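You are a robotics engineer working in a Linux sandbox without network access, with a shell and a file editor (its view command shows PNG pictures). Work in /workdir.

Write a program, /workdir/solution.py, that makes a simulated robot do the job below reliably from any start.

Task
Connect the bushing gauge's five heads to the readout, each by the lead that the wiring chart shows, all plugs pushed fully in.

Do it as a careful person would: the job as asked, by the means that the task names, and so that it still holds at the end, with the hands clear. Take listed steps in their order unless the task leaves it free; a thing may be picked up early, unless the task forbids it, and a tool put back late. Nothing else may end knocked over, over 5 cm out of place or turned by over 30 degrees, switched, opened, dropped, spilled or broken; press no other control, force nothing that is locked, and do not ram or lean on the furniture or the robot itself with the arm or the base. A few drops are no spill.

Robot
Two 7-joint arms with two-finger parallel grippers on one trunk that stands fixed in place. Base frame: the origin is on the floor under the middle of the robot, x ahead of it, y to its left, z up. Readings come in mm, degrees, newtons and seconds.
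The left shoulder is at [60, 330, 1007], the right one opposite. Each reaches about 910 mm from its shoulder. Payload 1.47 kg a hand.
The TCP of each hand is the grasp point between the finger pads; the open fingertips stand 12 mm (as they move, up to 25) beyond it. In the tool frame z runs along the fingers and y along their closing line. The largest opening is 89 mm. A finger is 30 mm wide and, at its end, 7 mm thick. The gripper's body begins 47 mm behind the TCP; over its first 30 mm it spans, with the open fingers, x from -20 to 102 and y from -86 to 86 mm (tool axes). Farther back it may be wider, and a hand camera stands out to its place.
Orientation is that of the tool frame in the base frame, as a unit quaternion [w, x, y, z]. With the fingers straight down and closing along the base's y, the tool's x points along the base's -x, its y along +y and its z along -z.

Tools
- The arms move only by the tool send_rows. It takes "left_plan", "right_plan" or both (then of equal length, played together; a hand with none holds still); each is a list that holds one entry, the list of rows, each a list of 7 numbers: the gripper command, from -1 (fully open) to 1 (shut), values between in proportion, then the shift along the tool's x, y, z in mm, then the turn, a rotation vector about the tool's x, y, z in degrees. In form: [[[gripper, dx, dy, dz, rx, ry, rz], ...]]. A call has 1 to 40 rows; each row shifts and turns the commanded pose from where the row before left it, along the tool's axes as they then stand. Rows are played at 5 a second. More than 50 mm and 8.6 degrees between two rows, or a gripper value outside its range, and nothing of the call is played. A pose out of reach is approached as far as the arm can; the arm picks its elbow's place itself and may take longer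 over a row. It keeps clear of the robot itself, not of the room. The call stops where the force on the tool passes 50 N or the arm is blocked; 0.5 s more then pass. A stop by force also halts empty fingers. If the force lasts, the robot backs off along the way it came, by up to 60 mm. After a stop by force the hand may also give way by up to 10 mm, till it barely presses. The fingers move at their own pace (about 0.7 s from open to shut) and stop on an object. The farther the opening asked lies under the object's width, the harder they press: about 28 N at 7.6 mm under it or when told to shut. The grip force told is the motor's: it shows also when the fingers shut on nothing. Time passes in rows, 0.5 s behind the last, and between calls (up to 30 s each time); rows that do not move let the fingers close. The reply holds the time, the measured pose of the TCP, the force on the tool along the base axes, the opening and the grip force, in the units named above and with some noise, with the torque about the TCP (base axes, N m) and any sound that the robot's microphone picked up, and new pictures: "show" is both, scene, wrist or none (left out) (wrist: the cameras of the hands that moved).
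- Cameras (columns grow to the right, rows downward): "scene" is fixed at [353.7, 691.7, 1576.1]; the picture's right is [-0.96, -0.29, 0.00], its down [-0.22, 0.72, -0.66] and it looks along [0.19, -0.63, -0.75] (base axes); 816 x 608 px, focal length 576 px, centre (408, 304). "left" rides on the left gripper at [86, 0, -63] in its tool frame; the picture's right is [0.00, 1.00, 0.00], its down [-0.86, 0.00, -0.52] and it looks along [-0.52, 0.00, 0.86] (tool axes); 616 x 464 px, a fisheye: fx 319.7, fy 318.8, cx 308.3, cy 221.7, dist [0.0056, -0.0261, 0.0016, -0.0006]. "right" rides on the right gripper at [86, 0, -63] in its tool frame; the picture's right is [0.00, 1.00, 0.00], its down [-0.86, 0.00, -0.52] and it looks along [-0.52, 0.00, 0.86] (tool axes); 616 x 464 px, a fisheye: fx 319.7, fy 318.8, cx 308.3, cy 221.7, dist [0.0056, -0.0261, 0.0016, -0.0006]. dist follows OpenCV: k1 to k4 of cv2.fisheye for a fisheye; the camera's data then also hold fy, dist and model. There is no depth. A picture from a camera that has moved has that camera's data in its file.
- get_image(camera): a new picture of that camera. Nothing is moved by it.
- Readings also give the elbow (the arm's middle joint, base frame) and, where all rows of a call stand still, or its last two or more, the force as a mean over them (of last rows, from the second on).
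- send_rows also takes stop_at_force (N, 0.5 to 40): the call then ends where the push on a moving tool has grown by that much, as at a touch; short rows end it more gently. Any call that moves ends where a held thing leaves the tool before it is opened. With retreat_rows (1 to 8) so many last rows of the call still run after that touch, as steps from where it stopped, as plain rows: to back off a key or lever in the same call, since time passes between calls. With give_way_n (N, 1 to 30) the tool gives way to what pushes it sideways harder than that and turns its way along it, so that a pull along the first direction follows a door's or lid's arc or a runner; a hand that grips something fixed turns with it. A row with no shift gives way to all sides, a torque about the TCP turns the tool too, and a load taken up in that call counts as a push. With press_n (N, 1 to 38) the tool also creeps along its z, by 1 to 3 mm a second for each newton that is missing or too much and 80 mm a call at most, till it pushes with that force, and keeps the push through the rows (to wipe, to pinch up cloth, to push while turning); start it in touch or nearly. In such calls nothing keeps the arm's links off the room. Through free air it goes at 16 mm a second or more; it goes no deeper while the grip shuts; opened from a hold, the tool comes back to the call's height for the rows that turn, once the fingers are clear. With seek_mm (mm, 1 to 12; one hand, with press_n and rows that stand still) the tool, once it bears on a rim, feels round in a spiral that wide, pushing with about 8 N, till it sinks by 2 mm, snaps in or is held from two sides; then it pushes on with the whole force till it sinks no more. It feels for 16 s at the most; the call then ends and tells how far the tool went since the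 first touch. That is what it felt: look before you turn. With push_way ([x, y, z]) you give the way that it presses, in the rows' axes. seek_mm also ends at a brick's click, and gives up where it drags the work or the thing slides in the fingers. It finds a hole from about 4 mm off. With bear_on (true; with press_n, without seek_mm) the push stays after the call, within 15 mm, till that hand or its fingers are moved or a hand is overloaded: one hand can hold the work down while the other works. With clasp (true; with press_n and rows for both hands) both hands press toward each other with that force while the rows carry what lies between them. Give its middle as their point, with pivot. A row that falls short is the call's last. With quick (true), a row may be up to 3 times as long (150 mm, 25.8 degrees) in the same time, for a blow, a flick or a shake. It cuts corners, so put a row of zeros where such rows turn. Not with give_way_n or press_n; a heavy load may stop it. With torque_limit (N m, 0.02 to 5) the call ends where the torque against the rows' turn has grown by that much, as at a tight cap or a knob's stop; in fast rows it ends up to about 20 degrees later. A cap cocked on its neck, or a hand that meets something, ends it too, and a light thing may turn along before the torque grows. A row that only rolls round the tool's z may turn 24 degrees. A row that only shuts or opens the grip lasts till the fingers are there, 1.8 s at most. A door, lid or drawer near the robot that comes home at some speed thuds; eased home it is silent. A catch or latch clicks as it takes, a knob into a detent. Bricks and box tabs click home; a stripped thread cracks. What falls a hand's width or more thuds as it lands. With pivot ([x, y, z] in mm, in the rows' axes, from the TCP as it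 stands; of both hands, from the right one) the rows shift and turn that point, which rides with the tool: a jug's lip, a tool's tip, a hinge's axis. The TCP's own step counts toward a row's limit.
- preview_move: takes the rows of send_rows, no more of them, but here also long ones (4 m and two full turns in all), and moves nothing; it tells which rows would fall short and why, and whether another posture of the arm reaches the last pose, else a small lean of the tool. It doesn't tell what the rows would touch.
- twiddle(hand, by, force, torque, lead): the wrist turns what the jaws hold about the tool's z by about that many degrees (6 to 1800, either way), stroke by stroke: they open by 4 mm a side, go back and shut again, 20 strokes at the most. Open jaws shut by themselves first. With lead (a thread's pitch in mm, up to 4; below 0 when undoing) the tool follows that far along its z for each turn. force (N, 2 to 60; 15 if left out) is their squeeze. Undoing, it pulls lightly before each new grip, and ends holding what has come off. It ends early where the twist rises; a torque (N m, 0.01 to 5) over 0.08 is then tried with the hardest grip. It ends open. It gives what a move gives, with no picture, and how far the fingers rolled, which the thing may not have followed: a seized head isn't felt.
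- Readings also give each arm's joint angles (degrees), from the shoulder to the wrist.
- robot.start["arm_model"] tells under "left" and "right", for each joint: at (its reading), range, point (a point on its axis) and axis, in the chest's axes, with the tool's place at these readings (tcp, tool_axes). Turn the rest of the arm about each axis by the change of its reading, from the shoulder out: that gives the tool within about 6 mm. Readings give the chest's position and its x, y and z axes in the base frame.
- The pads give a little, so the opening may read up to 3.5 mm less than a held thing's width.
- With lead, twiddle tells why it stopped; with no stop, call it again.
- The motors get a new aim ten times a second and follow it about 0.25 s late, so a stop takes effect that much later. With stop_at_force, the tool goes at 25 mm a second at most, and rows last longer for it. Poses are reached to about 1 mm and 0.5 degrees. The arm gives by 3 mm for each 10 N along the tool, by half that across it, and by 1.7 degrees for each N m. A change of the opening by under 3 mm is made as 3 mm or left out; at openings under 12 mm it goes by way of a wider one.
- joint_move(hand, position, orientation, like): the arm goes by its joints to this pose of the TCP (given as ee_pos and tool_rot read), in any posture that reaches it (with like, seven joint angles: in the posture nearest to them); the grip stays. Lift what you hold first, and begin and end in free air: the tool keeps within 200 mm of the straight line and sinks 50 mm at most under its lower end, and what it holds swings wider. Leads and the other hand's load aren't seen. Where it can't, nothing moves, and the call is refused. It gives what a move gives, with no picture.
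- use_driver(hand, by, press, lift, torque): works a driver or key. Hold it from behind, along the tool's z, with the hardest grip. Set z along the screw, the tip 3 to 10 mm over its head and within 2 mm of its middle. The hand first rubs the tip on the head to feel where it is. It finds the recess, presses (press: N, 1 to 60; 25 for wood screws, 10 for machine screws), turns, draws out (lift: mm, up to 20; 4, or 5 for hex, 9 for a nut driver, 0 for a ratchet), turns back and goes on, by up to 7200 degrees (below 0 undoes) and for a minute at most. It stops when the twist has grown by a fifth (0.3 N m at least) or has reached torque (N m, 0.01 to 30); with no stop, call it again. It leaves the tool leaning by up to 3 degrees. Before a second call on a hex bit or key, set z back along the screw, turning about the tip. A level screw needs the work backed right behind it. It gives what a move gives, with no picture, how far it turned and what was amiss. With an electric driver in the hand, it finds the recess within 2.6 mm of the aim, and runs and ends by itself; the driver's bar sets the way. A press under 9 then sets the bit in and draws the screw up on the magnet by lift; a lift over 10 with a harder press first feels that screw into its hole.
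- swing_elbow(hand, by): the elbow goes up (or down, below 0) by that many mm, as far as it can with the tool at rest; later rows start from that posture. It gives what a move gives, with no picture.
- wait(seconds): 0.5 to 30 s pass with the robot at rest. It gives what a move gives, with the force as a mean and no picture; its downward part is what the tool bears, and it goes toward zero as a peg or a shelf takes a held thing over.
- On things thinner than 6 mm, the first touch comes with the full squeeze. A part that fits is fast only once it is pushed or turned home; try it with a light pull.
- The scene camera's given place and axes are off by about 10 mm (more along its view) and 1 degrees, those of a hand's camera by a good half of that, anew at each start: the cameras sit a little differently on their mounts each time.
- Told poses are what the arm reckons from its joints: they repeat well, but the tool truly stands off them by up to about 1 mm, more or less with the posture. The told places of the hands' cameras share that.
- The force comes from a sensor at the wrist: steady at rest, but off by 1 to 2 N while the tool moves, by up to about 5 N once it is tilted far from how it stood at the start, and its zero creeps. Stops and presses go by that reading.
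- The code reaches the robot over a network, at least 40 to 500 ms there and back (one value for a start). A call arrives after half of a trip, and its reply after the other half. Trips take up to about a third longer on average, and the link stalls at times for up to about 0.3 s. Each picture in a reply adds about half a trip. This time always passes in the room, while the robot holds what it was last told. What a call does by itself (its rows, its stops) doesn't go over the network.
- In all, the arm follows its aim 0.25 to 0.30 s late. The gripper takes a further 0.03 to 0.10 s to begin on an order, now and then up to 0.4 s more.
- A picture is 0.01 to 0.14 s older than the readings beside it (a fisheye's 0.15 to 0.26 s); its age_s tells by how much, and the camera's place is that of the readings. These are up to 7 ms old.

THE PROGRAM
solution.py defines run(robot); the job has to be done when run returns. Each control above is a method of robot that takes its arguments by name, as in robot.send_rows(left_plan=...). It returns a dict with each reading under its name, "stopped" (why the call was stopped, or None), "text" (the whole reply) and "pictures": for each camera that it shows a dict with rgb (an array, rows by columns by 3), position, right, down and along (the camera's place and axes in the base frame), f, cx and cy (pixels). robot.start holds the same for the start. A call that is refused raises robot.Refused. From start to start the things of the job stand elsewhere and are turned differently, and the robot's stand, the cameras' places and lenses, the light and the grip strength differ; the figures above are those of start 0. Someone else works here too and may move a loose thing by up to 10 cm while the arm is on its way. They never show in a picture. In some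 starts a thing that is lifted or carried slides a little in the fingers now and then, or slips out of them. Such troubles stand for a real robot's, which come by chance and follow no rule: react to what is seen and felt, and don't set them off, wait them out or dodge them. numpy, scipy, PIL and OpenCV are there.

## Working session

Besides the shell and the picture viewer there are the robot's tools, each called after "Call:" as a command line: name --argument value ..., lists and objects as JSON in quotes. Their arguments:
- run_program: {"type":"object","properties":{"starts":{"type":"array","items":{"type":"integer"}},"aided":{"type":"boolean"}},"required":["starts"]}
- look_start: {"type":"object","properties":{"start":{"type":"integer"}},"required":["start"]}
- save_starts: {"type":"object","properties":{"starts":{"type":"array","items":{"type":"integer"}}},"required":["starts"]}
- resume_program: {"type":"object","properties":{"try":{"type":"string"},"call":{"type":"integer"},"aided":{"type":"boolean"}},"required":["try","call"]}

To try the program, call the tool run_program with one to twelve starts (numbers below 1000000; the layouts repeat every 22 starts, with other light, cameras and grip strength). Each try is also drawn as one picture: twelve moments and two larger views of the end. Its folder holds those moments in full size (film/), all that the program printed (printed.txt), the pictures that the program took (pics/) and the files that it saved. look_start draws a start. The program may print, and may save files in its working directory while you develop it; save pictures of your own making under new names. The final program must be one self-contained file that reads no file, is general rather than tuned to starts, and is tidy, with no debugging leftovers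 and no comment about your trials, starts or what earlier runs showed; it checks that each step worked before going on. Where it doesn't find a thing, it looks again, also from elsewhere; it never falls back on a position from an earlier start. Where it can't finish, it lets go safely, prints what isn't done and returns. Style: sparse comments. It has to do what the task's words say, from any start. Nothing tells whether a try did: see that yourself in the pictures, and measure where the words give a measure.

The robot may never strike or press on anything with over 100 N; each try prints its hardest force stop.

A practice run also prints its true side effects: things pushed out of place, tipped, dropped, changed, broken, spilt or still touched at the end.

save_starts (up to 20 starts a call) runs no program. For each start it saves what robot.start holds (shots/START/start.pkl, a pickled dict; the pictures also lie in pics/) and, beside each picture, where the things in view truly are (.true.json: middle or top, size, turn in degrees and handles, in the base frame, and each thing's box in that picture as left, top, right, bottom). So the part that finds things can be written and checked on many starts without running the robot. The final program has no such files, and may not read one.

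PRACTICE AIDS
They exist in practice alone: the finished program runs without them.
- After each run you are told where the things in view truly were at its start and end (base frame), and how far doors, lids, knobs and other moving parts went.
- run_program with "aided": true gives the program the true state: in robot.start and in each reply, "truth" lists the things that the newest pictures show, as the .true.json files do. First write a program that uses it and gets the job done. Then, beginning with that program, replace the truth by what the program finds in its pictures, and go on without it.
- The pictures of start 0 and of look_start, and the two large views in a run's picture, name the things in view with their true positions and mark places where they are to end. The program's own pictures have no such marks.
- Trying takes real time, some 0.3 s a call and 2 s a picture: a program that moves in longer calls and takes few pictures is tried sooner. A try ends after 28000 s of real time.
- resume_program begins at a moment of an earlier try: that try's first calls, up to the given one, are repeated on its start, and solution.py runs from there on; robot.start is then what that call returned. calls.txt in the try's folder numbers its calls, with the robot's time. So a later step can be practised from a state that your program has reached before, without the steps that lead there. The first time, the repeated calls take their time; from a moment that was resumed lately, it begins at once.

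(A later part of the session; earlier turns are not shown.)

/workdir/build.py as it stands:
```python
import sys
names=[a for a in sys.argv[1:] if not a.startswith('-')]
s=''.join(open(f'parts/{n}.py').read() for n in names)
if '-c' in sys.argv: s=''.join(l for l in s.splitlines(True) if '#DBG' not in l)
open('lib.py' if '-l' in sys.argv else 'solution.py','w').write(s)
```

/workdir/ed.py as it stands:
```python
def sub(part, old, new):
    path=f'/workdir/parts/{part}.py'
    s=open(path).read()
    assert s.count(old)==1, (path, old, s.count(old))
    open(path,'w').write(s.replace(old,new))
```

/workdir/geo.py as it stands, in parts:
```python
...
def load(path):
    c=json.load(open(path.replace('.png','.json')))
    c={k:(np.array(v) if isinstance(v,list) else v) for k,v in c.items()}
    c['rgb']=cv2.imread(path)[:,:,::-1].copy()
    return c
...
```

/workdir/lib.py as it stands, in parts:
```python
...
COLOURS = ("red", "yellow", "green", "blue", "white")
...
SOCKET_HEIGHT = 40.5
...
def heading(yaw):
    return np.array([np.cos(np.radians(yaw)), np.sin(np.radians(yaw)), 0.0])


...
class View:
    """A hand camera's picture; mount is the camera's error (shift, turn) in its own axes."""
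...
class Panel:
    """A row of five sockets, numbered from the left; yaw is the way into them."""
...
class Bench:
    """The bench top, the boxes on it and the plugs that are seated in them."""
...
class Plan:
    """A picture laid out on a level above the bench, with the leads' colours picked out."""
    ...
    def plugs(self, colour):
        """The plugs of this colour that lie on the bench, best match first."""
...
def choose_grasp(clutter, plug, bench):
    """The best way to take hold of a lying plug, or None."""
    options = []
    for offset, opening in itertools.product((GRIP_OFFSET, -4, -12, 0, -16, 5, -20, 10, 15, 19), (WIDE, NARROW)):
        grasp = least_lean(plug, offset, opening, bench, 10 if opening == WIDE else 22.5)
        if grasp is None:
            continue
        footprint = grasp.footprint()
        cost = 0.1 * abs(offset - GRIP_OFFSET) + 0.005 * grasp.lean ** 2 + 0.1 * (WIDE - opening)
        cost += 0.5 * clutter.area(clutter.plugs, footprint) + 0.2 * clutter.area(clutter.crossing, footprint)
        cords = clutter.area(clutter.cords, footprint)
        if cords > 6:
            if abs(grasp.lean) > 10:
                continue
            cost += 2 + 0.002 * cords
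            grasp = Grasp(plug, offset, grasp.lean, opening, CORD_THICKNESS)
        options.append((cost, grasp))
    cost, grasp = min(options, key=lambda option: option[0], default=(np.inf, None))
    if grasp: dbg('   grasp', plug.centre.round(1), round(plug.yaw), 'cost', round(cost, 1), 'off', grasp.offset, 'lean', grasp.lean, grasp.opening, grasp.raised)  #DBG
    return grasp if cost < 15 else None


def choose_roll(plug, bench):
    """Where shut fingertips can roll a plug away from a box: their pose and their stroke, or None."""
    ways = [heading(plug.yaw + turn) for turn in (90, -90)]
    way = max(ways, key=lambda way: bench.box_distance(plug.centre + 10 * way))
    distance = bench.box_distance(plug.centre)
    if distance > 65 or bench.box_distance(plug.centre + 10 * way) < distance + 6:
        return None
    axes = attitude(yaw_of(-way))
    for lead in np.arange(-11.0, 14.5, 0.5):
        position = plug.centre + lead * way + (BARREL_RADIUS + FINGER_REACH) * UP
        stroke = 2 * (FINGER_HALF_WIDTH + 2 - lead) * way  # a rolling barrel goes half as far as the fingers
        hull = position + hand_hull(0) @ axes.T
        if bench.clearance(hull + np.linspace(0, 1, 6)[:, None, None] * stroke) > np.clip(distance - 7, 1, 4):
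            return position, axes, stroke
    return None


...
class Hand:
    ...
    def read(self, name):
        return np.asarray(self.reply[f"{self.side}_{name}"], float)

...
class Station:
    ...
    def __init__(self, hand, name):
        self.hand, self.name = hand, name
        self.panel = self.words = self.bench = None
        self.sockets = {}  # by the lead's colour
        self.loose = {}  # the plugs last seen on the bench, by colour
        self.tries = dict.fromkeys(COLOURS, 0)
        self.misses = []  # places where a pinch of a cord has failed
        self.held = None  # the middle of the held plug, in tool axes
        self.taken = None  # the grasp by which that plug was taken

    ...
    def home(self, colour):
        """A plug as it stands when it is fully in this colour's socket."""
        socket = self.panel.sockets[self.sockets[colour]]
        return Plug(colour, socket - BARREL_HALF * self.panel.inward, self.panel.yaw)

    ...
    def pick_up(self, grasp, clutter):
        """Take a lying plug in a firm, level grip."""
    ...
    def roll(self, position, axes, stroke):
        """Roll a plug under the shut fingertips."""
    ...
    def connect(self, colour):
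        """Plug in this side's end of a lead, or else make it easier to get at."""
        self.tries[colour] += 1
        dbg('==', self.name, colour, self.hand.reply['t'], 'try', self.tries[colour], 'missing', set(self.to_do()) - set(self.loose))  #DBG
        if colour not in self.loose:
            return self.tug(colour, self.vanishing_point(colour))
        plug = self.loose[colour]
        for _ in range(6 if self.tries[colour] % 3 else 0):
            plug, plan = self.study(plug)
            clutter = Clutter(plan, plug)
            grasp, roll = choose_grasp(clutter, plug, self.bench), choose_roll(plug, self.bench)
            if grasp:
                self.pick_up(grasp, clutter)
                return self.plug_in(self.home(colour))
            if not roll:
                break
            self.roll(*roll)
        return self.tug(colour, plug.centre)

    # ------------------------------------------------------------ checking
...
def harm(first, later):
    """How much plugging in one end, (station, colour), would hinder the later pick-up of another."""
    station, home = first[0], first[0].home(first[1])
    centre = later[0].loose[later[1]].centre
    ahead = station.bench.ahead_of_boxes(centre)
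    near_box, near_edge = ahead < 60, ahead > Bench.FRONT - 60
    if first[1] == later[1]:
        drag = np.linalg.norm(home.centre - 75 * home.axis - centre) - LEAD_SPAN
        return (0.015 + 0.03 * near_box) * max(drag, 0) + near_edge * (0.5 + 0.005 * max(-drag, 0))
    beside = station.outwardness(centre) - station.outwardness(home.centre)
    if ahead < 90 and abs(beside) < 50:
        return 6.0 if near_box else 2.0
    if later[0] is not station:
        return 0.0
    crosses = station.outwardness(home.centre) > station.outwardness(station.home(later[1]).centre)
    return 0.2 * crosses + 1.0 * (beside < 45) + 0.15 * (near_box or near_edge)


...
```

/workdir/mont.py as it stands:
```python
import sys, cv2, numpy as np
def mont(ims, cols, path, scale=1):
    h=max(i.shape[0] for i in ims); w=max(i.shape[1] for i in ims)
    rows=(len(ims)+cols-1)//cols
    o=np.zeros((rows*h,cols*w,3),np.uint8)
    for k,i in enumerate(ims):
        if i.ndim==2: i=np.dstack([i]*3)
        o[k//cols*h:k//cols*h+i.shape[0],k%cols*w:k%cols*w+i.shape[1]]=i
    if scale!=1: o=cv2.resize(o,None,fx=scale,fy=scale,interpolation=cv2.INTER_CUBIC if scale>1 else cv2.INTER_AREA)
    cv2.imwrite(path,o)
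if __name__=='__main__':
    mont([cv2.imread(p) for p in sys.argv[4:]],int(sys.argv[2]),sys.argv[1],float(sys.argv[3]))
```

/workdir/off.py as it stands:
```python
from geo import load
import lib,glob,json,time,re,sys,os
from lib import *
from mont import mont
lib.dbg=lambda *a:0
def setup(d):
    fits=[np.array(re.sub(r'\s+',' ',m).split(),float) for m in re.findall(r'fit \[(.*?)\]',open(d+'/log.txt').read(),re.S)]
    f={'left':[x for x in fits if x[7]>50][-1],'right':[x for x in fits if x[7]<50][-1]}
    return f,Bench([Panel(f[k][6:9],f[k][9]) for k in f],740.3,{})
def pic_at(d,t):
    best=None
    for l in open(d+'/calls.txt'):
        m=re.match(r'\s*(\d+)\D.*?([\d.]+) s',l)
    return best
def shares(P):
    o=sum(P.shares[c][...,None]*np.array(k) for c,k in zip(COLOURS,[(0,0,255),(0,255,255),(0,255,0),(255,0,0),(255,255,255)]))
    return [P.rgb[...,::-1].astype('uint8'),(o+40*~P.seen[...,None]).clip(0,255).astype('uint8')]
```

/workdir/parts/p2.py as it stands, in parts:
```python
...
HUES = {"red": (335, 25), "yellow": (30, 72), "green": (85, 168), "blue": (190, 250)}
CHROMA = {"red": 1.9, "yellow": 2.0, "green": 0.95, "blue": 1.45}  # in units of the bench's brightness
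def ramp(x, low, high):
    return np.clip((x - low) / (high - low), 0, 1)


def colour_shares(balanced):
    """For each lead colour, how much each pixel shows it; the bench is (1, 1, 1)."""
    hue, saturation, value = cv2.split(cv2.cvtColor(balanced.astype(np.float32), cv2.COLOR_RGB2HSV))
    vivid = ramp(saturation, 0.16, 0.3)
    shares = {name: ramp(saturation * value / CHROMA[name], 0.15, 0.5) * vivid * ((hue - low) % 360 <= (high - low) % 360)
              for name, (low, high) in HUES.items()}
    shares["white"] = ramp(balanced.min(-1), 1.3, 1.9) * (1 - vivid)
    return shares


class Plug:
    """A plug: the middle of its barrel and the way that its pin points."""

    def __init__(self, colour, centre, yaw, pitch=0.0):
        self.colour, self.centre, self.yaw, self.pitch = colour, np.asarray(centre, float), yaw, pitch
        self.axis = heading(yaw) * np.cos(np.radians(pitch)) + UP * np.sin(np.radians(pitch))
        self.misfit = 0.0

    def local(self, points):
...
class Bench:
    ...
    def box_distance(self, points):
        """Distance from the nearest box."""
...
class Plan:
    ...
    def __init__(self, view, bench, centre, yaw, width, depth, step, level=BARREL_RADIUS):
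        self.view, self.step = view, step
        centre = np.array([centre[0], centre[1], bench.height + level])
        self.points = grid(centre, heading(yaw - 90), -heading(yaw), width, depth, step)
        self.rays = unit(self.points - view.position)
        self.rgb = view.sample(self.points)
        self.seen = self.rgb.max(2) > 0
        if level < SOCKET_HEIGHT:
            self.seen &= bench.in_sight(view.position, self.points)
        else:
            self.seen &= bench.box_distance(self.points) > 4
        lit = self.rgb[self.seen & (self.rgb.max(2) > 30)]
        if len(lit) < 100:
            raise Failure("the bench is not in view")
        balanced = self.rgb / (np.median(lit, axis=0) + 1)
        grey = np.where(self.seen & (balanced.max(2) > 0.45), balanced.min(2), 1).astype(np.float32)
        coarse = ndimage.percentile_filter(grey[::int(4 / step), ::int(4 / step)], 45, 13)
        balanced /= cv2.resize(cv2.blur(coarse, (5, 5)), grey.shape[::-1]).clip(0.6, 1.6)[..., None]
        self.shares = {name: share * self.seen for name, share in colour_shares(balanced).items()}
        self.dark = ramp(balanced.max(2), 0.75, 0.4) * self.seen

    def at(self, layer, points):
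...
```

```bash
cd /workdir && cat > res.py <<'E'
"""res.py RUN TIME: writes parts/x2.py with the state at TIME, prints the call to resume from"""
import sys,re,numpy as np
d,T=sys.argv[1],float(sys.argv[2])
log=open(d+'/log.txt').read()
fits=[[float(x) for x in m.split()] for m in re.findall(r'fit \[(.*?)\]',log,re.S)]
f=[[x for x in fits if x[7]>50][-1],[x for x in fits if x[7]<50][-1]]
H=[float(x) for x in re.findall(r'   bench \S+ (\S+)',log)][-2:][::-1]
seated=[];cur=None
for l in log.splitlines():
    if l.startswith('=='):
        w=l.split()
        if float(w[3])>=T-0.01: break
        cur=(w[1],w[2])
    if re.match(r'    (push|seek) .*True',l): seated.append(cur)
open('parts/x2.py','w').write(f'''
def prepare(gauge, readout):
    seated={{}}
    for s,f,h,k in zip((gauge,readout),{f},{H},([0,1,2,3,4],[1,3,0,4,2])):
        s.hand.mount=np.array(f[:6]); s.panel=Panel([f[6],f[7],h+SOCKET_HEIGHT],f[9]); s.sockets=dict(zip(['yellow','red','blue','white','green'],k))
    for s,h in zip((gauge,readout),{H}):
        s.bench=Bench([gauge.panel,readout.panel],h,seated)
        for n,c in {seated}:
            if n==s.name: seated[n,c]=s.home(c)
        if {sys.argv[3:]}:
            for c in COLOURS:
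                if s.name[0]+'-'+c not in {sys.argv[3:]}: s.tries[c]=99
''')
print(max(int(l.split()[0]) for l in open(d+'/calls.txt') if float(l.split()[1])<=T+0.06), seated)
E
cat > pic.py <<'E'
"""pic.py RUN T0 T1 [side] [scale]: montage of pictures between these times"""
import sys,glob,json,cv2
from mont import mont
d,a,b=sys.argv[1],float(sys.argv[2]),float(sys.argv[3]); side=sys.argv[4] if len(sys.argv)>4 else ''
import re
calls=[(int(l.split()[0]),float(l.split()[1])) for l in open(d+'/calls.txt')]
print(json.load(open(sorted(glob.glob(d+'/pics/*.json'))[5])).keys())
E
python pic.py runs/020_start24 0 1; ls runs/020_start24/pics/*left.png | sed 's/.*\///' | tr '\n' ' '; grep -n -A12 '== gauge white 344' runs/020_start24/log.txt | cut -c1-200; grep -B8 '== gauge white 344' runs/020_start24/log.txt | cut -c1-300 | grep white; awk '$2>330 && $2<365' runs/020_start24/calls.txt | tr '\n' ';'
```

```text
dict_keys(['position', 'right', 'down', 'along', 'f', 'cx', 'cy', 'fy', 'dist', 'model', 'age_s'])
000_left.png 004_left.png 005_left.png 007_left.png 008_left.png 009_left.png 011_left.png 041_left.png 051_left.png 075_left.png 110_left.png 132_left.png 134_left.png 136_left.png 145_left.png 154_left.png 156_left.png 159_left.png 173_left.png 175_left.png 180_left.png 182_left.png 196_left.png 199_left.png 200_left.png 209_left.png 217_left.png 220_left.png 221_left.png 230_left.png 238_left.png 240_left.png 242_left.png 253_left.png 261_left.png 270_left.png 290_left.png 311_left.png 312_left.png 313_left.png 321_left.png 331_left.png 264:== gauge white 344.8 try 2 missing set()
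265-      mv l 352.0 [489.3 361.5 888.6] [-0.1  0.6  0.7] [0.  0.1 0.1] 18.0 -68.5  
266-   FAILED the white plug is not where it was seen
267-      mv l 354.2 [489.  361.8 939.3] [-0.5 -0.4  0.5] [ 0.2 -0.2  0.1] 18.0 -62.6  
268-      mv l 355.7 [488.5 361.4 960. ] [0.6 0.3 0.4] [ 0.3 -0.1  0. ] 18.0 -62.3  
269-      jm 358.1 [503.6 194.4 977.6] None [ -71.8   22.2   97.6  115.8  -23.8   69.  -134.6] [ 142.  413. 1281.]
270-      mv l 359.8 [503.6 194.4 977.6] [-0.4  0.6 -0.1] [0.1 0.  0. ] 18.0 -134.5  
271-      yellow [([613.1, 222.6], np.float64(102.4), 0.04, 1.16), ([613.1, 222.6], np.float64(-78.5), 0.18, 0.0)]
272-      red [([431.4, 175.0], np.float64(96.9), 0.01, 1.39), ([431.4, 175.0], np.float64(-82.5), 0.13, 0.0)]
273-      blue []
274-      blue [([589.6, 299.9], np.float64(91.7), 0.02, 1.39), ([589.6, 301.3], np.float64(-88.4), 0.13, 0.0)]
275-      white [([503.8, 312.6], np.float64(106.0), 0.09, 1.59), ([503.1, 315.1], np.float64(-74.6), 0.19, 0.0)]
276-      mv r 362.2 [ 503.6 -296.   977.8] [0. 0. 0.] [-0.4 -0.3  0. ] 21.5 -143.3  
      white [([503.5, 312.5], np.float64(106.2), 0.1, 1.65), ([502.9, 314.9], np.float64(-74.2), 0.19, 0.0)]
      white [([540.8, -269.8], np.float64(96.7), 0.15, 0.0), ([540.8, -269.7], np.float64(-82.4), 0.04, 1.3)]
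   order harm 1.28 [('g', 'yellow', [613.0, 223.0], 103), ('g', 'red', [431.0, 175.0], 97), ('g', 'blue', [589.0, 300.0], 92), ('g', 'white', [503.0, 313.0], 106), ('r', 'red', [530.0, -405.0], 281), ('r', 'white', [541.0, -270.0], 278)]
== gauge white 344.8 try 2 missing set()
131 330.6 s send_rows;132 334.6 s send_rows;133 336.1 s send_rows;134 337.5 s send_rows;135 339.4 s send_rows;136 341.2 s send_rows;137 343.2 s joint_move;138 344.8 s send_rows;139 347.4 s send_rows;140 352.0 s send_rows;141 354.2 s send_rows;142 355.7 s send_rows;143 358.1 s joint_move;144 359.8 s send_rows;145 362.2 s send_rows;
```

```bash
cd /workdir && cat > t10.py <<'E'
from off import *
d=sys.argv[1]
f,B=setup(d)
side='left' if 'left' in sys.argv[2] else 'right'
v=View(load(d+'/pics/'+sys.argv[2]+'.png'),f[side][:6])
end=np.array([float(sys.argv[3]),float(sys.argv[4]),746.8])
P=Plan(v,B,end,0,300,300,0.8)
lib.dbg=print
print(P.plugs(sys.argv[5]))
mont([v.rgb[...,::-1]]+shares(P),3,'v/a.png',1)
E
python t10.py runs/020_start24 175_left 503 313 white
```

```text
[]
```

View /workdir/v/a.png

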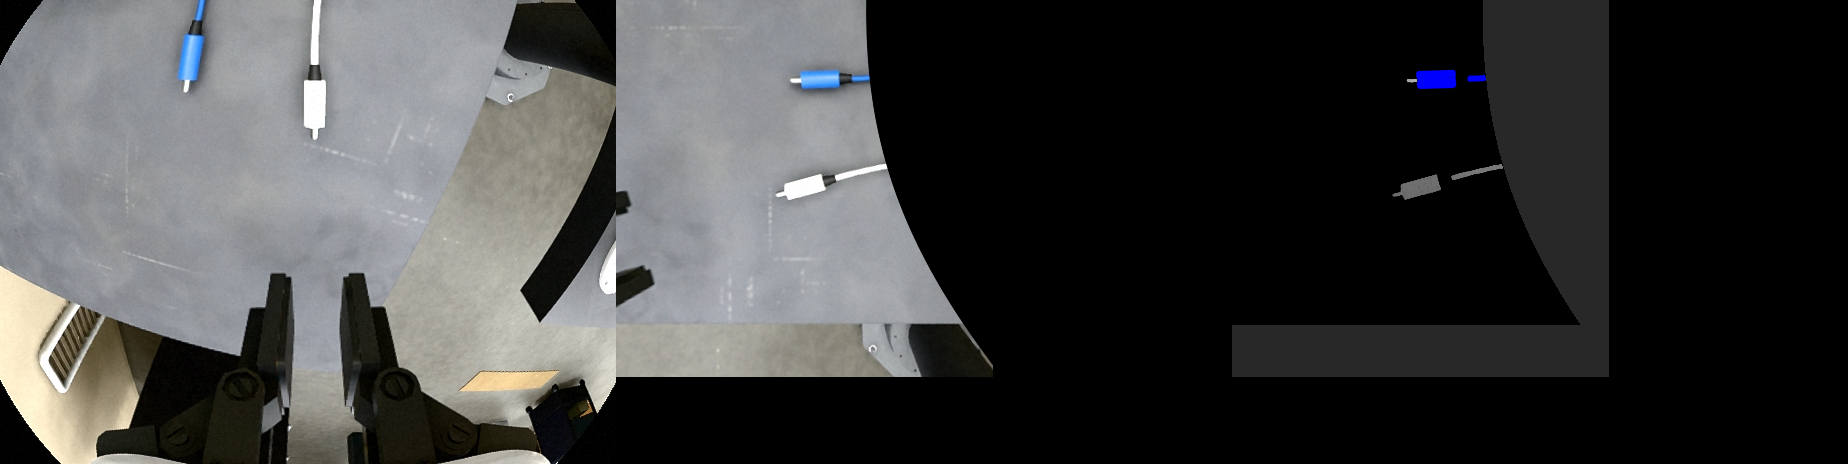

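```bash
cd /workdir && python - <<'E'
from ed import sub
s=open('parts/p2.py').read()
a=s.index('def colour_shares'); b=s.index('class Plug')
s=s[:a]+'''def colour_shares(rgb, ground):
    """For each lead colour, how much each pixel shows it against the colour of the ground."""
    balanced = (rgb / ground).astype(np.float32)
    headroom = np.clip(250 / ground.max(-1), 1.15, 2.1)  # contrasts shrink in a bright picture
    hue, saturation, value = cv2.split(cv2.cvtColor(balanced, cv2.COLOR_RGB2HSV))
    vivid = ramp(saturation, 0.16, 0.3)
    shares = {"white": ramp((balanced.min(-1) - 1) / (headroom - 1), 0.27, 0.82) * (1 - vivid)}
    for name, (low, high) in HUES.items():
        strength = ramp(saturation * value / (CHROMA[name] * headroom), 0.07, 0.24)
        shares[name] = strength * vivid * ((hue - low) % 360 <= (high - low) % 360)
    return shares


'''+s[b:]
open('parts/p2.py','w').write(s)
sub('p2','''        balanced = self.rgb / (np.median(lit, axis=0) + 1)
        grey = np.where(self.seen & (balanced.max(2) > 0.45), balanced.min(2), 1).astype(np.float32)
        coarse = ndimage.percentile_filter(grey[::int(4 / step), ::int(4 / step)], 45, 13)
        balanced /= cv2.resize(cv2.blur(coarse, (5, 5)), grey.shape[::-1]).clip(0.6, 1.6)[..., None]
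        self.shares = {name: share * self.seen for name, share in colour_shares(balanced).items()}
        self.dark = ramp(balanced.max(2), 0.75, 0.4) * self.seen
''','''        ground = np.median(lit, axis=0) + 1
        relative = self.rgb / ground
        grey = np.where(self.seen & (relative.max(2) > 0.45), relative.min(2), 1).astype(np.float32)
        coarse = ndimage.percentile_filter(grey[::int(4 / step), ::int(4 / step)], 45, 13)
        ground = ground * cv2.resize(cv2.blur(coarse, (5, 5)), grey.shape[::-1]).clip(0.6, 1.6)[..., None]
        self.shares = {name: share * self.seen for name, share in colour_shares(self.rgb, ground).items()}
        self.dark = ramp((self.rgb / ground).max(2), 0.75, 0.4) * self.seen
''')
sub('p2b','''    ways = [heading(plug.yaw + turn) for turn in (90, -90)]
    way = max(ways, key=lambda way: bench.box_distance(plug.centre + 10 * way))
    distance = bench.box_distance(plug.centre)
    if distance > 65 or bench.box_distance(plug.centre + 10 * way) < distance + 6:
        return None
''','''    ways = [heading(bench.panels[0].yaw + turn) for turn in (180, 90, -90)]
    way = max(ways, key=lambda way: bench.box_distance(plug.centre + 10 * way))
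    distance = bench.box_distance(plug.centre)
    if distance > 65 or abs(way @ plug.axis) > 0.75:
        return None
''')
sub('p6','''    near_box, near_edge = ahead < 60, ahead > Bench.FRONT - 60
''','''    near_box, near_edge = ahead < 60, ahead > Bench.FRONT - 60
    cramped = station.bench.box_distance(centre) < 40
''')
sub('p6','''0.15 * (near_box or near_edge)''','''0.15 * (near_box or near_edge) + 2.0 * cramped''')
sub('p6','''        return 6.0 if near_box else 2.0''','''        return 8.0 if near_box else 2.0''')
sub('p5','''        plug = self.loose[colour]
        for _ in range(6 if self.tries[colour] % 3 else 0):
''','''        plug = self.loose[colour]
        for _ in range(6 if self.fumbles[colour] < 2 else 0):
''')
sub('p5','''            if grasp:
                self.pick_up(grasp, clutter)
''','''            if grasp:
                self.fumbles[colour] += 1
                self.pick_up(grasp, clutter)
                self.fumbles[colour] = 0
''')
sub('p5','''            self.roll(*roll)
        return self.tug''','''            self.roll(*roll)
        self.fumbles[colour] = 0
        return self.tug''')
sub('p5','''        self.misses = []''','''        self.fumbles = dict.fromkeys(COLOURS, 0)  # failed pick-ups in a row
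        self.misses = []''')
E
./mk; python t10.py runs/020_start24 175_left 503 313 white; python res.py runs/020_start39 196.9 r-blue; python build.py p1 p2 p2b p3 p4 p5 p6 x2
```

```text
      white [([504.2, 312.5], np.float64(105.9), 0.07, 1.43), ([504.0, 313.0], np.float64(-74.7), 0.18, 0.0)]
[<lib.Plug object at 0x7f002541bc50>]
75 [('gauge', 'green'), ('gauge', 'white')]
```

Call:
resume_program --try "020_start39" --call 75

```text
start 39: the program ran to its end; ended at 735 s after 194 calls; force stops 0; side effects: none; picture: runs/021_start39/film.png
truly, at the start (base frame, mm): yellow lead middle [633.0, -43.0, 743.0]; yellow plug middle [602.0, 250.0, 746.0], turned -176.0 degrees; yellow plug middle [666.0, -337.0, 746.0], turned 12.0 degrees; red lead middle [506.0, -34.0, 744.0]; red plug middle [492.0, 247.0, 746.0], turned -7.0 degrees; red plug middle [551.0, -316.0, 746.0], turned 177.0 degrees; blue lead middle [671.0, 129.0, 743.0]; blue plug middle [685.0, 423.0, 746.0], turned -1.0 degrees; blue plug middle [680.0, -165.0, 746.0], turned -173.0 degrees; white lead middle [563.0, 98.0, 744.0]; white plug middle [495.0, 369.0, 746.0], turned -155.0 degrees; white plug middle [567.0, -188.0, 746.0], turned 7.0 degrees; green lead middle [541.0, 24.0, 743.0]; green plug middle [557.0, 315.0, 746.0], turned 171.0 degrees; green plug middle [516.0, -267.0, 746.0], turned 0.0 degrees
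truly, at the end (base frame, mm): yellow lead middle [631.0, -43.0, 743.0]; yellow plug middle [602.0, 250.0, 747.0], turned 179.0 degrees; yellow plug middle [666.0, -336.0, 747.0], turned 52.0 degrees; red lead middle [500.0, -36.0, 744.0]; red plug middle [490.0, 249.0, 747.0], turned -16.0 degrees; red plug middle [553.0, -322.0, 747.0], turned 179.0 degrees; blue lead middle [622.0, 161.0, 751.0]; blue plug middle [685.0, 426.0, 747.0], turned -1.0 degrees; blue plug middle [675.0, -20.0, 780.0], turned -90.0 degrees; white lead middle [527.0, 44.0, 749.0]; white plug middle [675.0, 165.0, 780.0], turned -100.0 degrees; white plug middle [580.0, -208.0, 747.0], turned -163.0 degrees; green lead middle [533.0, -4.0, 750.0]; green plug middle [675.0, 120.0, 780.0], turned 88.0 degrees; green plug middle [515.0, -274.0, 747.0], turned 169.0 degrees; master bushing middle [778.0, 210.0, 831.0], turned -90.0 degrees
Trying again: the blue cord cannot be pinched.
Trying again: the blue cord cannot be pinched.
Trying again: the blue cord cannot be pinched.
Not plugged in: the yellow lead at the gauge, the red lead at the gauge, the blue lead at the gauge, the yellow lead at the readout, the red lead at the readout, the white lead at the readout, the green lead at the readout.
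```

```bash
cd /workdir && d=$(ls -d runs/* | tail -1); python check.py $d; grep 'blue \[\|roll' $d/log.txt | uniq | cut -c1-150
```

```text
##### runs/021_start39
r-blue 198.7 ROLL ROLL ROLL ROLL ROLL ROLL [FAILED the blue cord cannot be pinched]
r-blue 342.5 ROLL ROLL ROLL ROLL ROLL ROLL [FAILED the blue cord cannot be pinched]
r-blue 485.2 ROLL ROLL ROLL ROLL ROLL ROLL [FAILED the blue cord cannot be pinched]
r-blue 627.5 ROLL (664,-148,281) c2.9 o-8.0 l22.5 r0.0 short-1.1/w12.9 regrip ft6.9 i:w0.6 i:g0.2 i:b0.4
      blue [([678.1, -165.8], np.float64(101.5), 0.14, 0.0), ([678.1, -166.2], np.float64(-83.7), 0.09, 1.55)]
      blue []
      blue [([679.8, -166.9], np.float64(100.9), 0.12, 0.16), ([679.4, -166.5], np.float64(-83.0), 0.03, 1.52)]
   roll [ 671. -166.  778.] [-17.   0.   0.]
      blue [([680.0, -166.7], np.float64(102.5), 0.12, 0.18), ([679.3, -166.3], np.float64(-83.1), 0.03, 1.57)]
   roll [ 671. -166.  778.] [-17.   0.   0.]
      blue [([680.5, -165.6], np.float64(101.7), 0.11, 0.04), ([680.0, -165.2], np.float64(-84.0), 0.03, 1.56)]
   roll [ 672. -165.  778.] [-17.   0.   0.]
      blue [([680.5, -165.6], np.float64(101.5), 0.11, 0.01), ([680.2, -165.3], np.float64(-83.5), 0.03, 1.68)]
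   roll [ 672. -165.  778.] [-17.   0.   0.]
      blue [([680.6, -164.3], np.float64(101.8), 0.1, 0.01), ([680.2, -163.8], np.float64(-82.7), 0.03, 1.53)]
   roll [ 672. -164.  778.] [-17.   0.   0.]
      blue [([680.2, -164.0], np.float64(102.3), 0.1, 0.04), ([679.8, -163.5], np.float64(-82.0), 0.03, 1.52)]
   roll [ 671. -163.  778.] [-17.   0.   0.]
      blue [([678.3, -161.4], np.float64(101.6), 0.13, 0.0), ([678.3, -161.7], np.float64(-82.5), 0.08, 1.64)]
      blue []
      blue [([680.0, -162.4], np.float64(102.3), 0.1, 0.02), ([679.6, -161.9], np.float64(-81.7), 0.03, 1.59)]
   roll [ 671. -162.  778.] [-17.   0.   0.]
      blue [([680.4, -162.1], np.float64(102.2), 0.12, 0.1), ([679.8, -161.7], np.float64(-83.2), 0.03, 1.56)]
   roll [ 671. -162.  778.] [-17.   0.   0.]
      blue [([680.4, -159.8], np.float64(102.6), 0.12, 0.12), ([679.8, -159.5], np.float64(-82.5), 0.03, 1.59)]
   roll [ 671. -159.  778.] [-17.   0.   0.]
      blue [([680.2, -159.8], np.float64(101.7), 0.1, 0.02), ([679.8, -159.4], np.float64(-82.4), 0.03, 1.6)]
   roll [ 671. -159.  778.] [-17.   0.   0.]
      blue [([680.3, -159.1], np.float64(102.6), 0.12, 0.16), ([679.7, -158.7], np.float64(-82.9), 0.03, 1.54)]
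   roll [ 671. -159.  778.] [-17.   0.   0.]
      blue [([680.3, -157.5], np.float64(102.9), 0.12, 0.09), ([679.7, -157.2], np.float64(-82.1), 0.03, 1.56)]
   roll [ 671. -157.  778.] [-17.   0.   0.]
      blue [([678.6, -156.3], np.float64(101.7), 0.14, 0.0), ([678.7, -156.7], np.float64(-81.7), 0.08, 1.58)]
      blue []
      blue [([680.1, -157.5], np.float64(102.9), 0.1, 0.04), ([679.6, -157.0], np.float64(-81.2), 0.03, 1.56)]
   roll [ 671. -157.  778.] [-17.   0.   0.]
      blue [([679.9, -156.2], np.float64(103.5), 0.11, 0.07), ([679.3, -155.9], np.float64(-81.1), 0.03, 1.53)]
   roll [ 671. -156.  778.] [-17.   0.   0.]
      blue [([678.9, -155.0], np.float64(104.1), 0.13, 0.28), ([678.3, -154.6], np.float64(-81.4), 0.03, 1.6)]
   roll [ 670. -155.  778.] [-17.   0.   0.]
      blue [([678.5, -153.0], np.float64(104.6), 0.12, 0.27), ([677.9, -152.7], np.float64(-80.6), 0.03, 1.61)]
   roll [ 669. -153.  778.] [-17.   0.   0.]
      blue [([677.6, -151.9], np.float64(106.5), 0.13, 0.44), ([677.0, -151.6], np.float64(-79.7), 0.04, 1.49)]
   roll [ 670. -152.  778.] [-19.   0.   0.]
      blue [([676.7, -150.7], np.float64(107.6), 0.15, 0.48), ([676.2, -150.4], np.float64(-79.4), 0.04, 1.71)]
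   roll [ 670. -150.  778.] [-21.   0.   0.]
      blue [([674.4, -148.3], np.float64(107.2), 0.16, 0.0), ([673.9, -148.6], np.float64(-79.8), 0.09, 1.63)]
      blue []
      blue [([675.1, -149.3], np.float64(101.5), 0.15, 0.02), ([675.0, -148.9], np.float64(-78.8), 0.05, 1.52)]
   roll [ 669. -149.  778.] [-23.   0.   0.]
      blue [([664.0, -147.9], np.float64(100.7), 0.17, 0.0), ([663.9, -147.7], np.float64(-79.1), 0.07, 1.2)]
```

```bash
cd /workdir && ls && cat mk && wc -l parts/*.py && ls runs | tail -20
```

```text
__pycache__
build.py
check.py
ed.py
geo.py
kin.py
lib.py
mk
mont.py
off.py
parts
parts_v1
pic.py
pics
res.py
runs
shots
solution.py
start0
t1.py
t10.py
t2.py
t3.py
t4.py
t5.py
t6.py
t7.py
t8.py
t9.py
truth.py
v
xlib.py
#!/bin/bash
cd /workdir; python build.py -l p1 p2 p2b p3 p4 p5 p6; python build.py "$@" p1 p2 p2b p3 p4 p5 p6; python -m pyflakes solution.py 2>/dev/null; python -c "import solution"
  218 parts/p1.py
  184 parts/p2.py
  165 parts/p2b.py
   92 parts/p3.py
  127 parts/p4.py
  389 parts/p5.py
  113 parts/p6.py
   22 parts/x1.py
   12 parts/x2.py
 1322 total
017_start9
018_start12
018_start3
018_start5
018_start6
018_start8
018_start9
019_start12
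019_start13
019_start14
019_start16
019_start17
019_start28
020_start18
020_start20
020_start21
020_start23
020_start24
020_start39
021_start39
```

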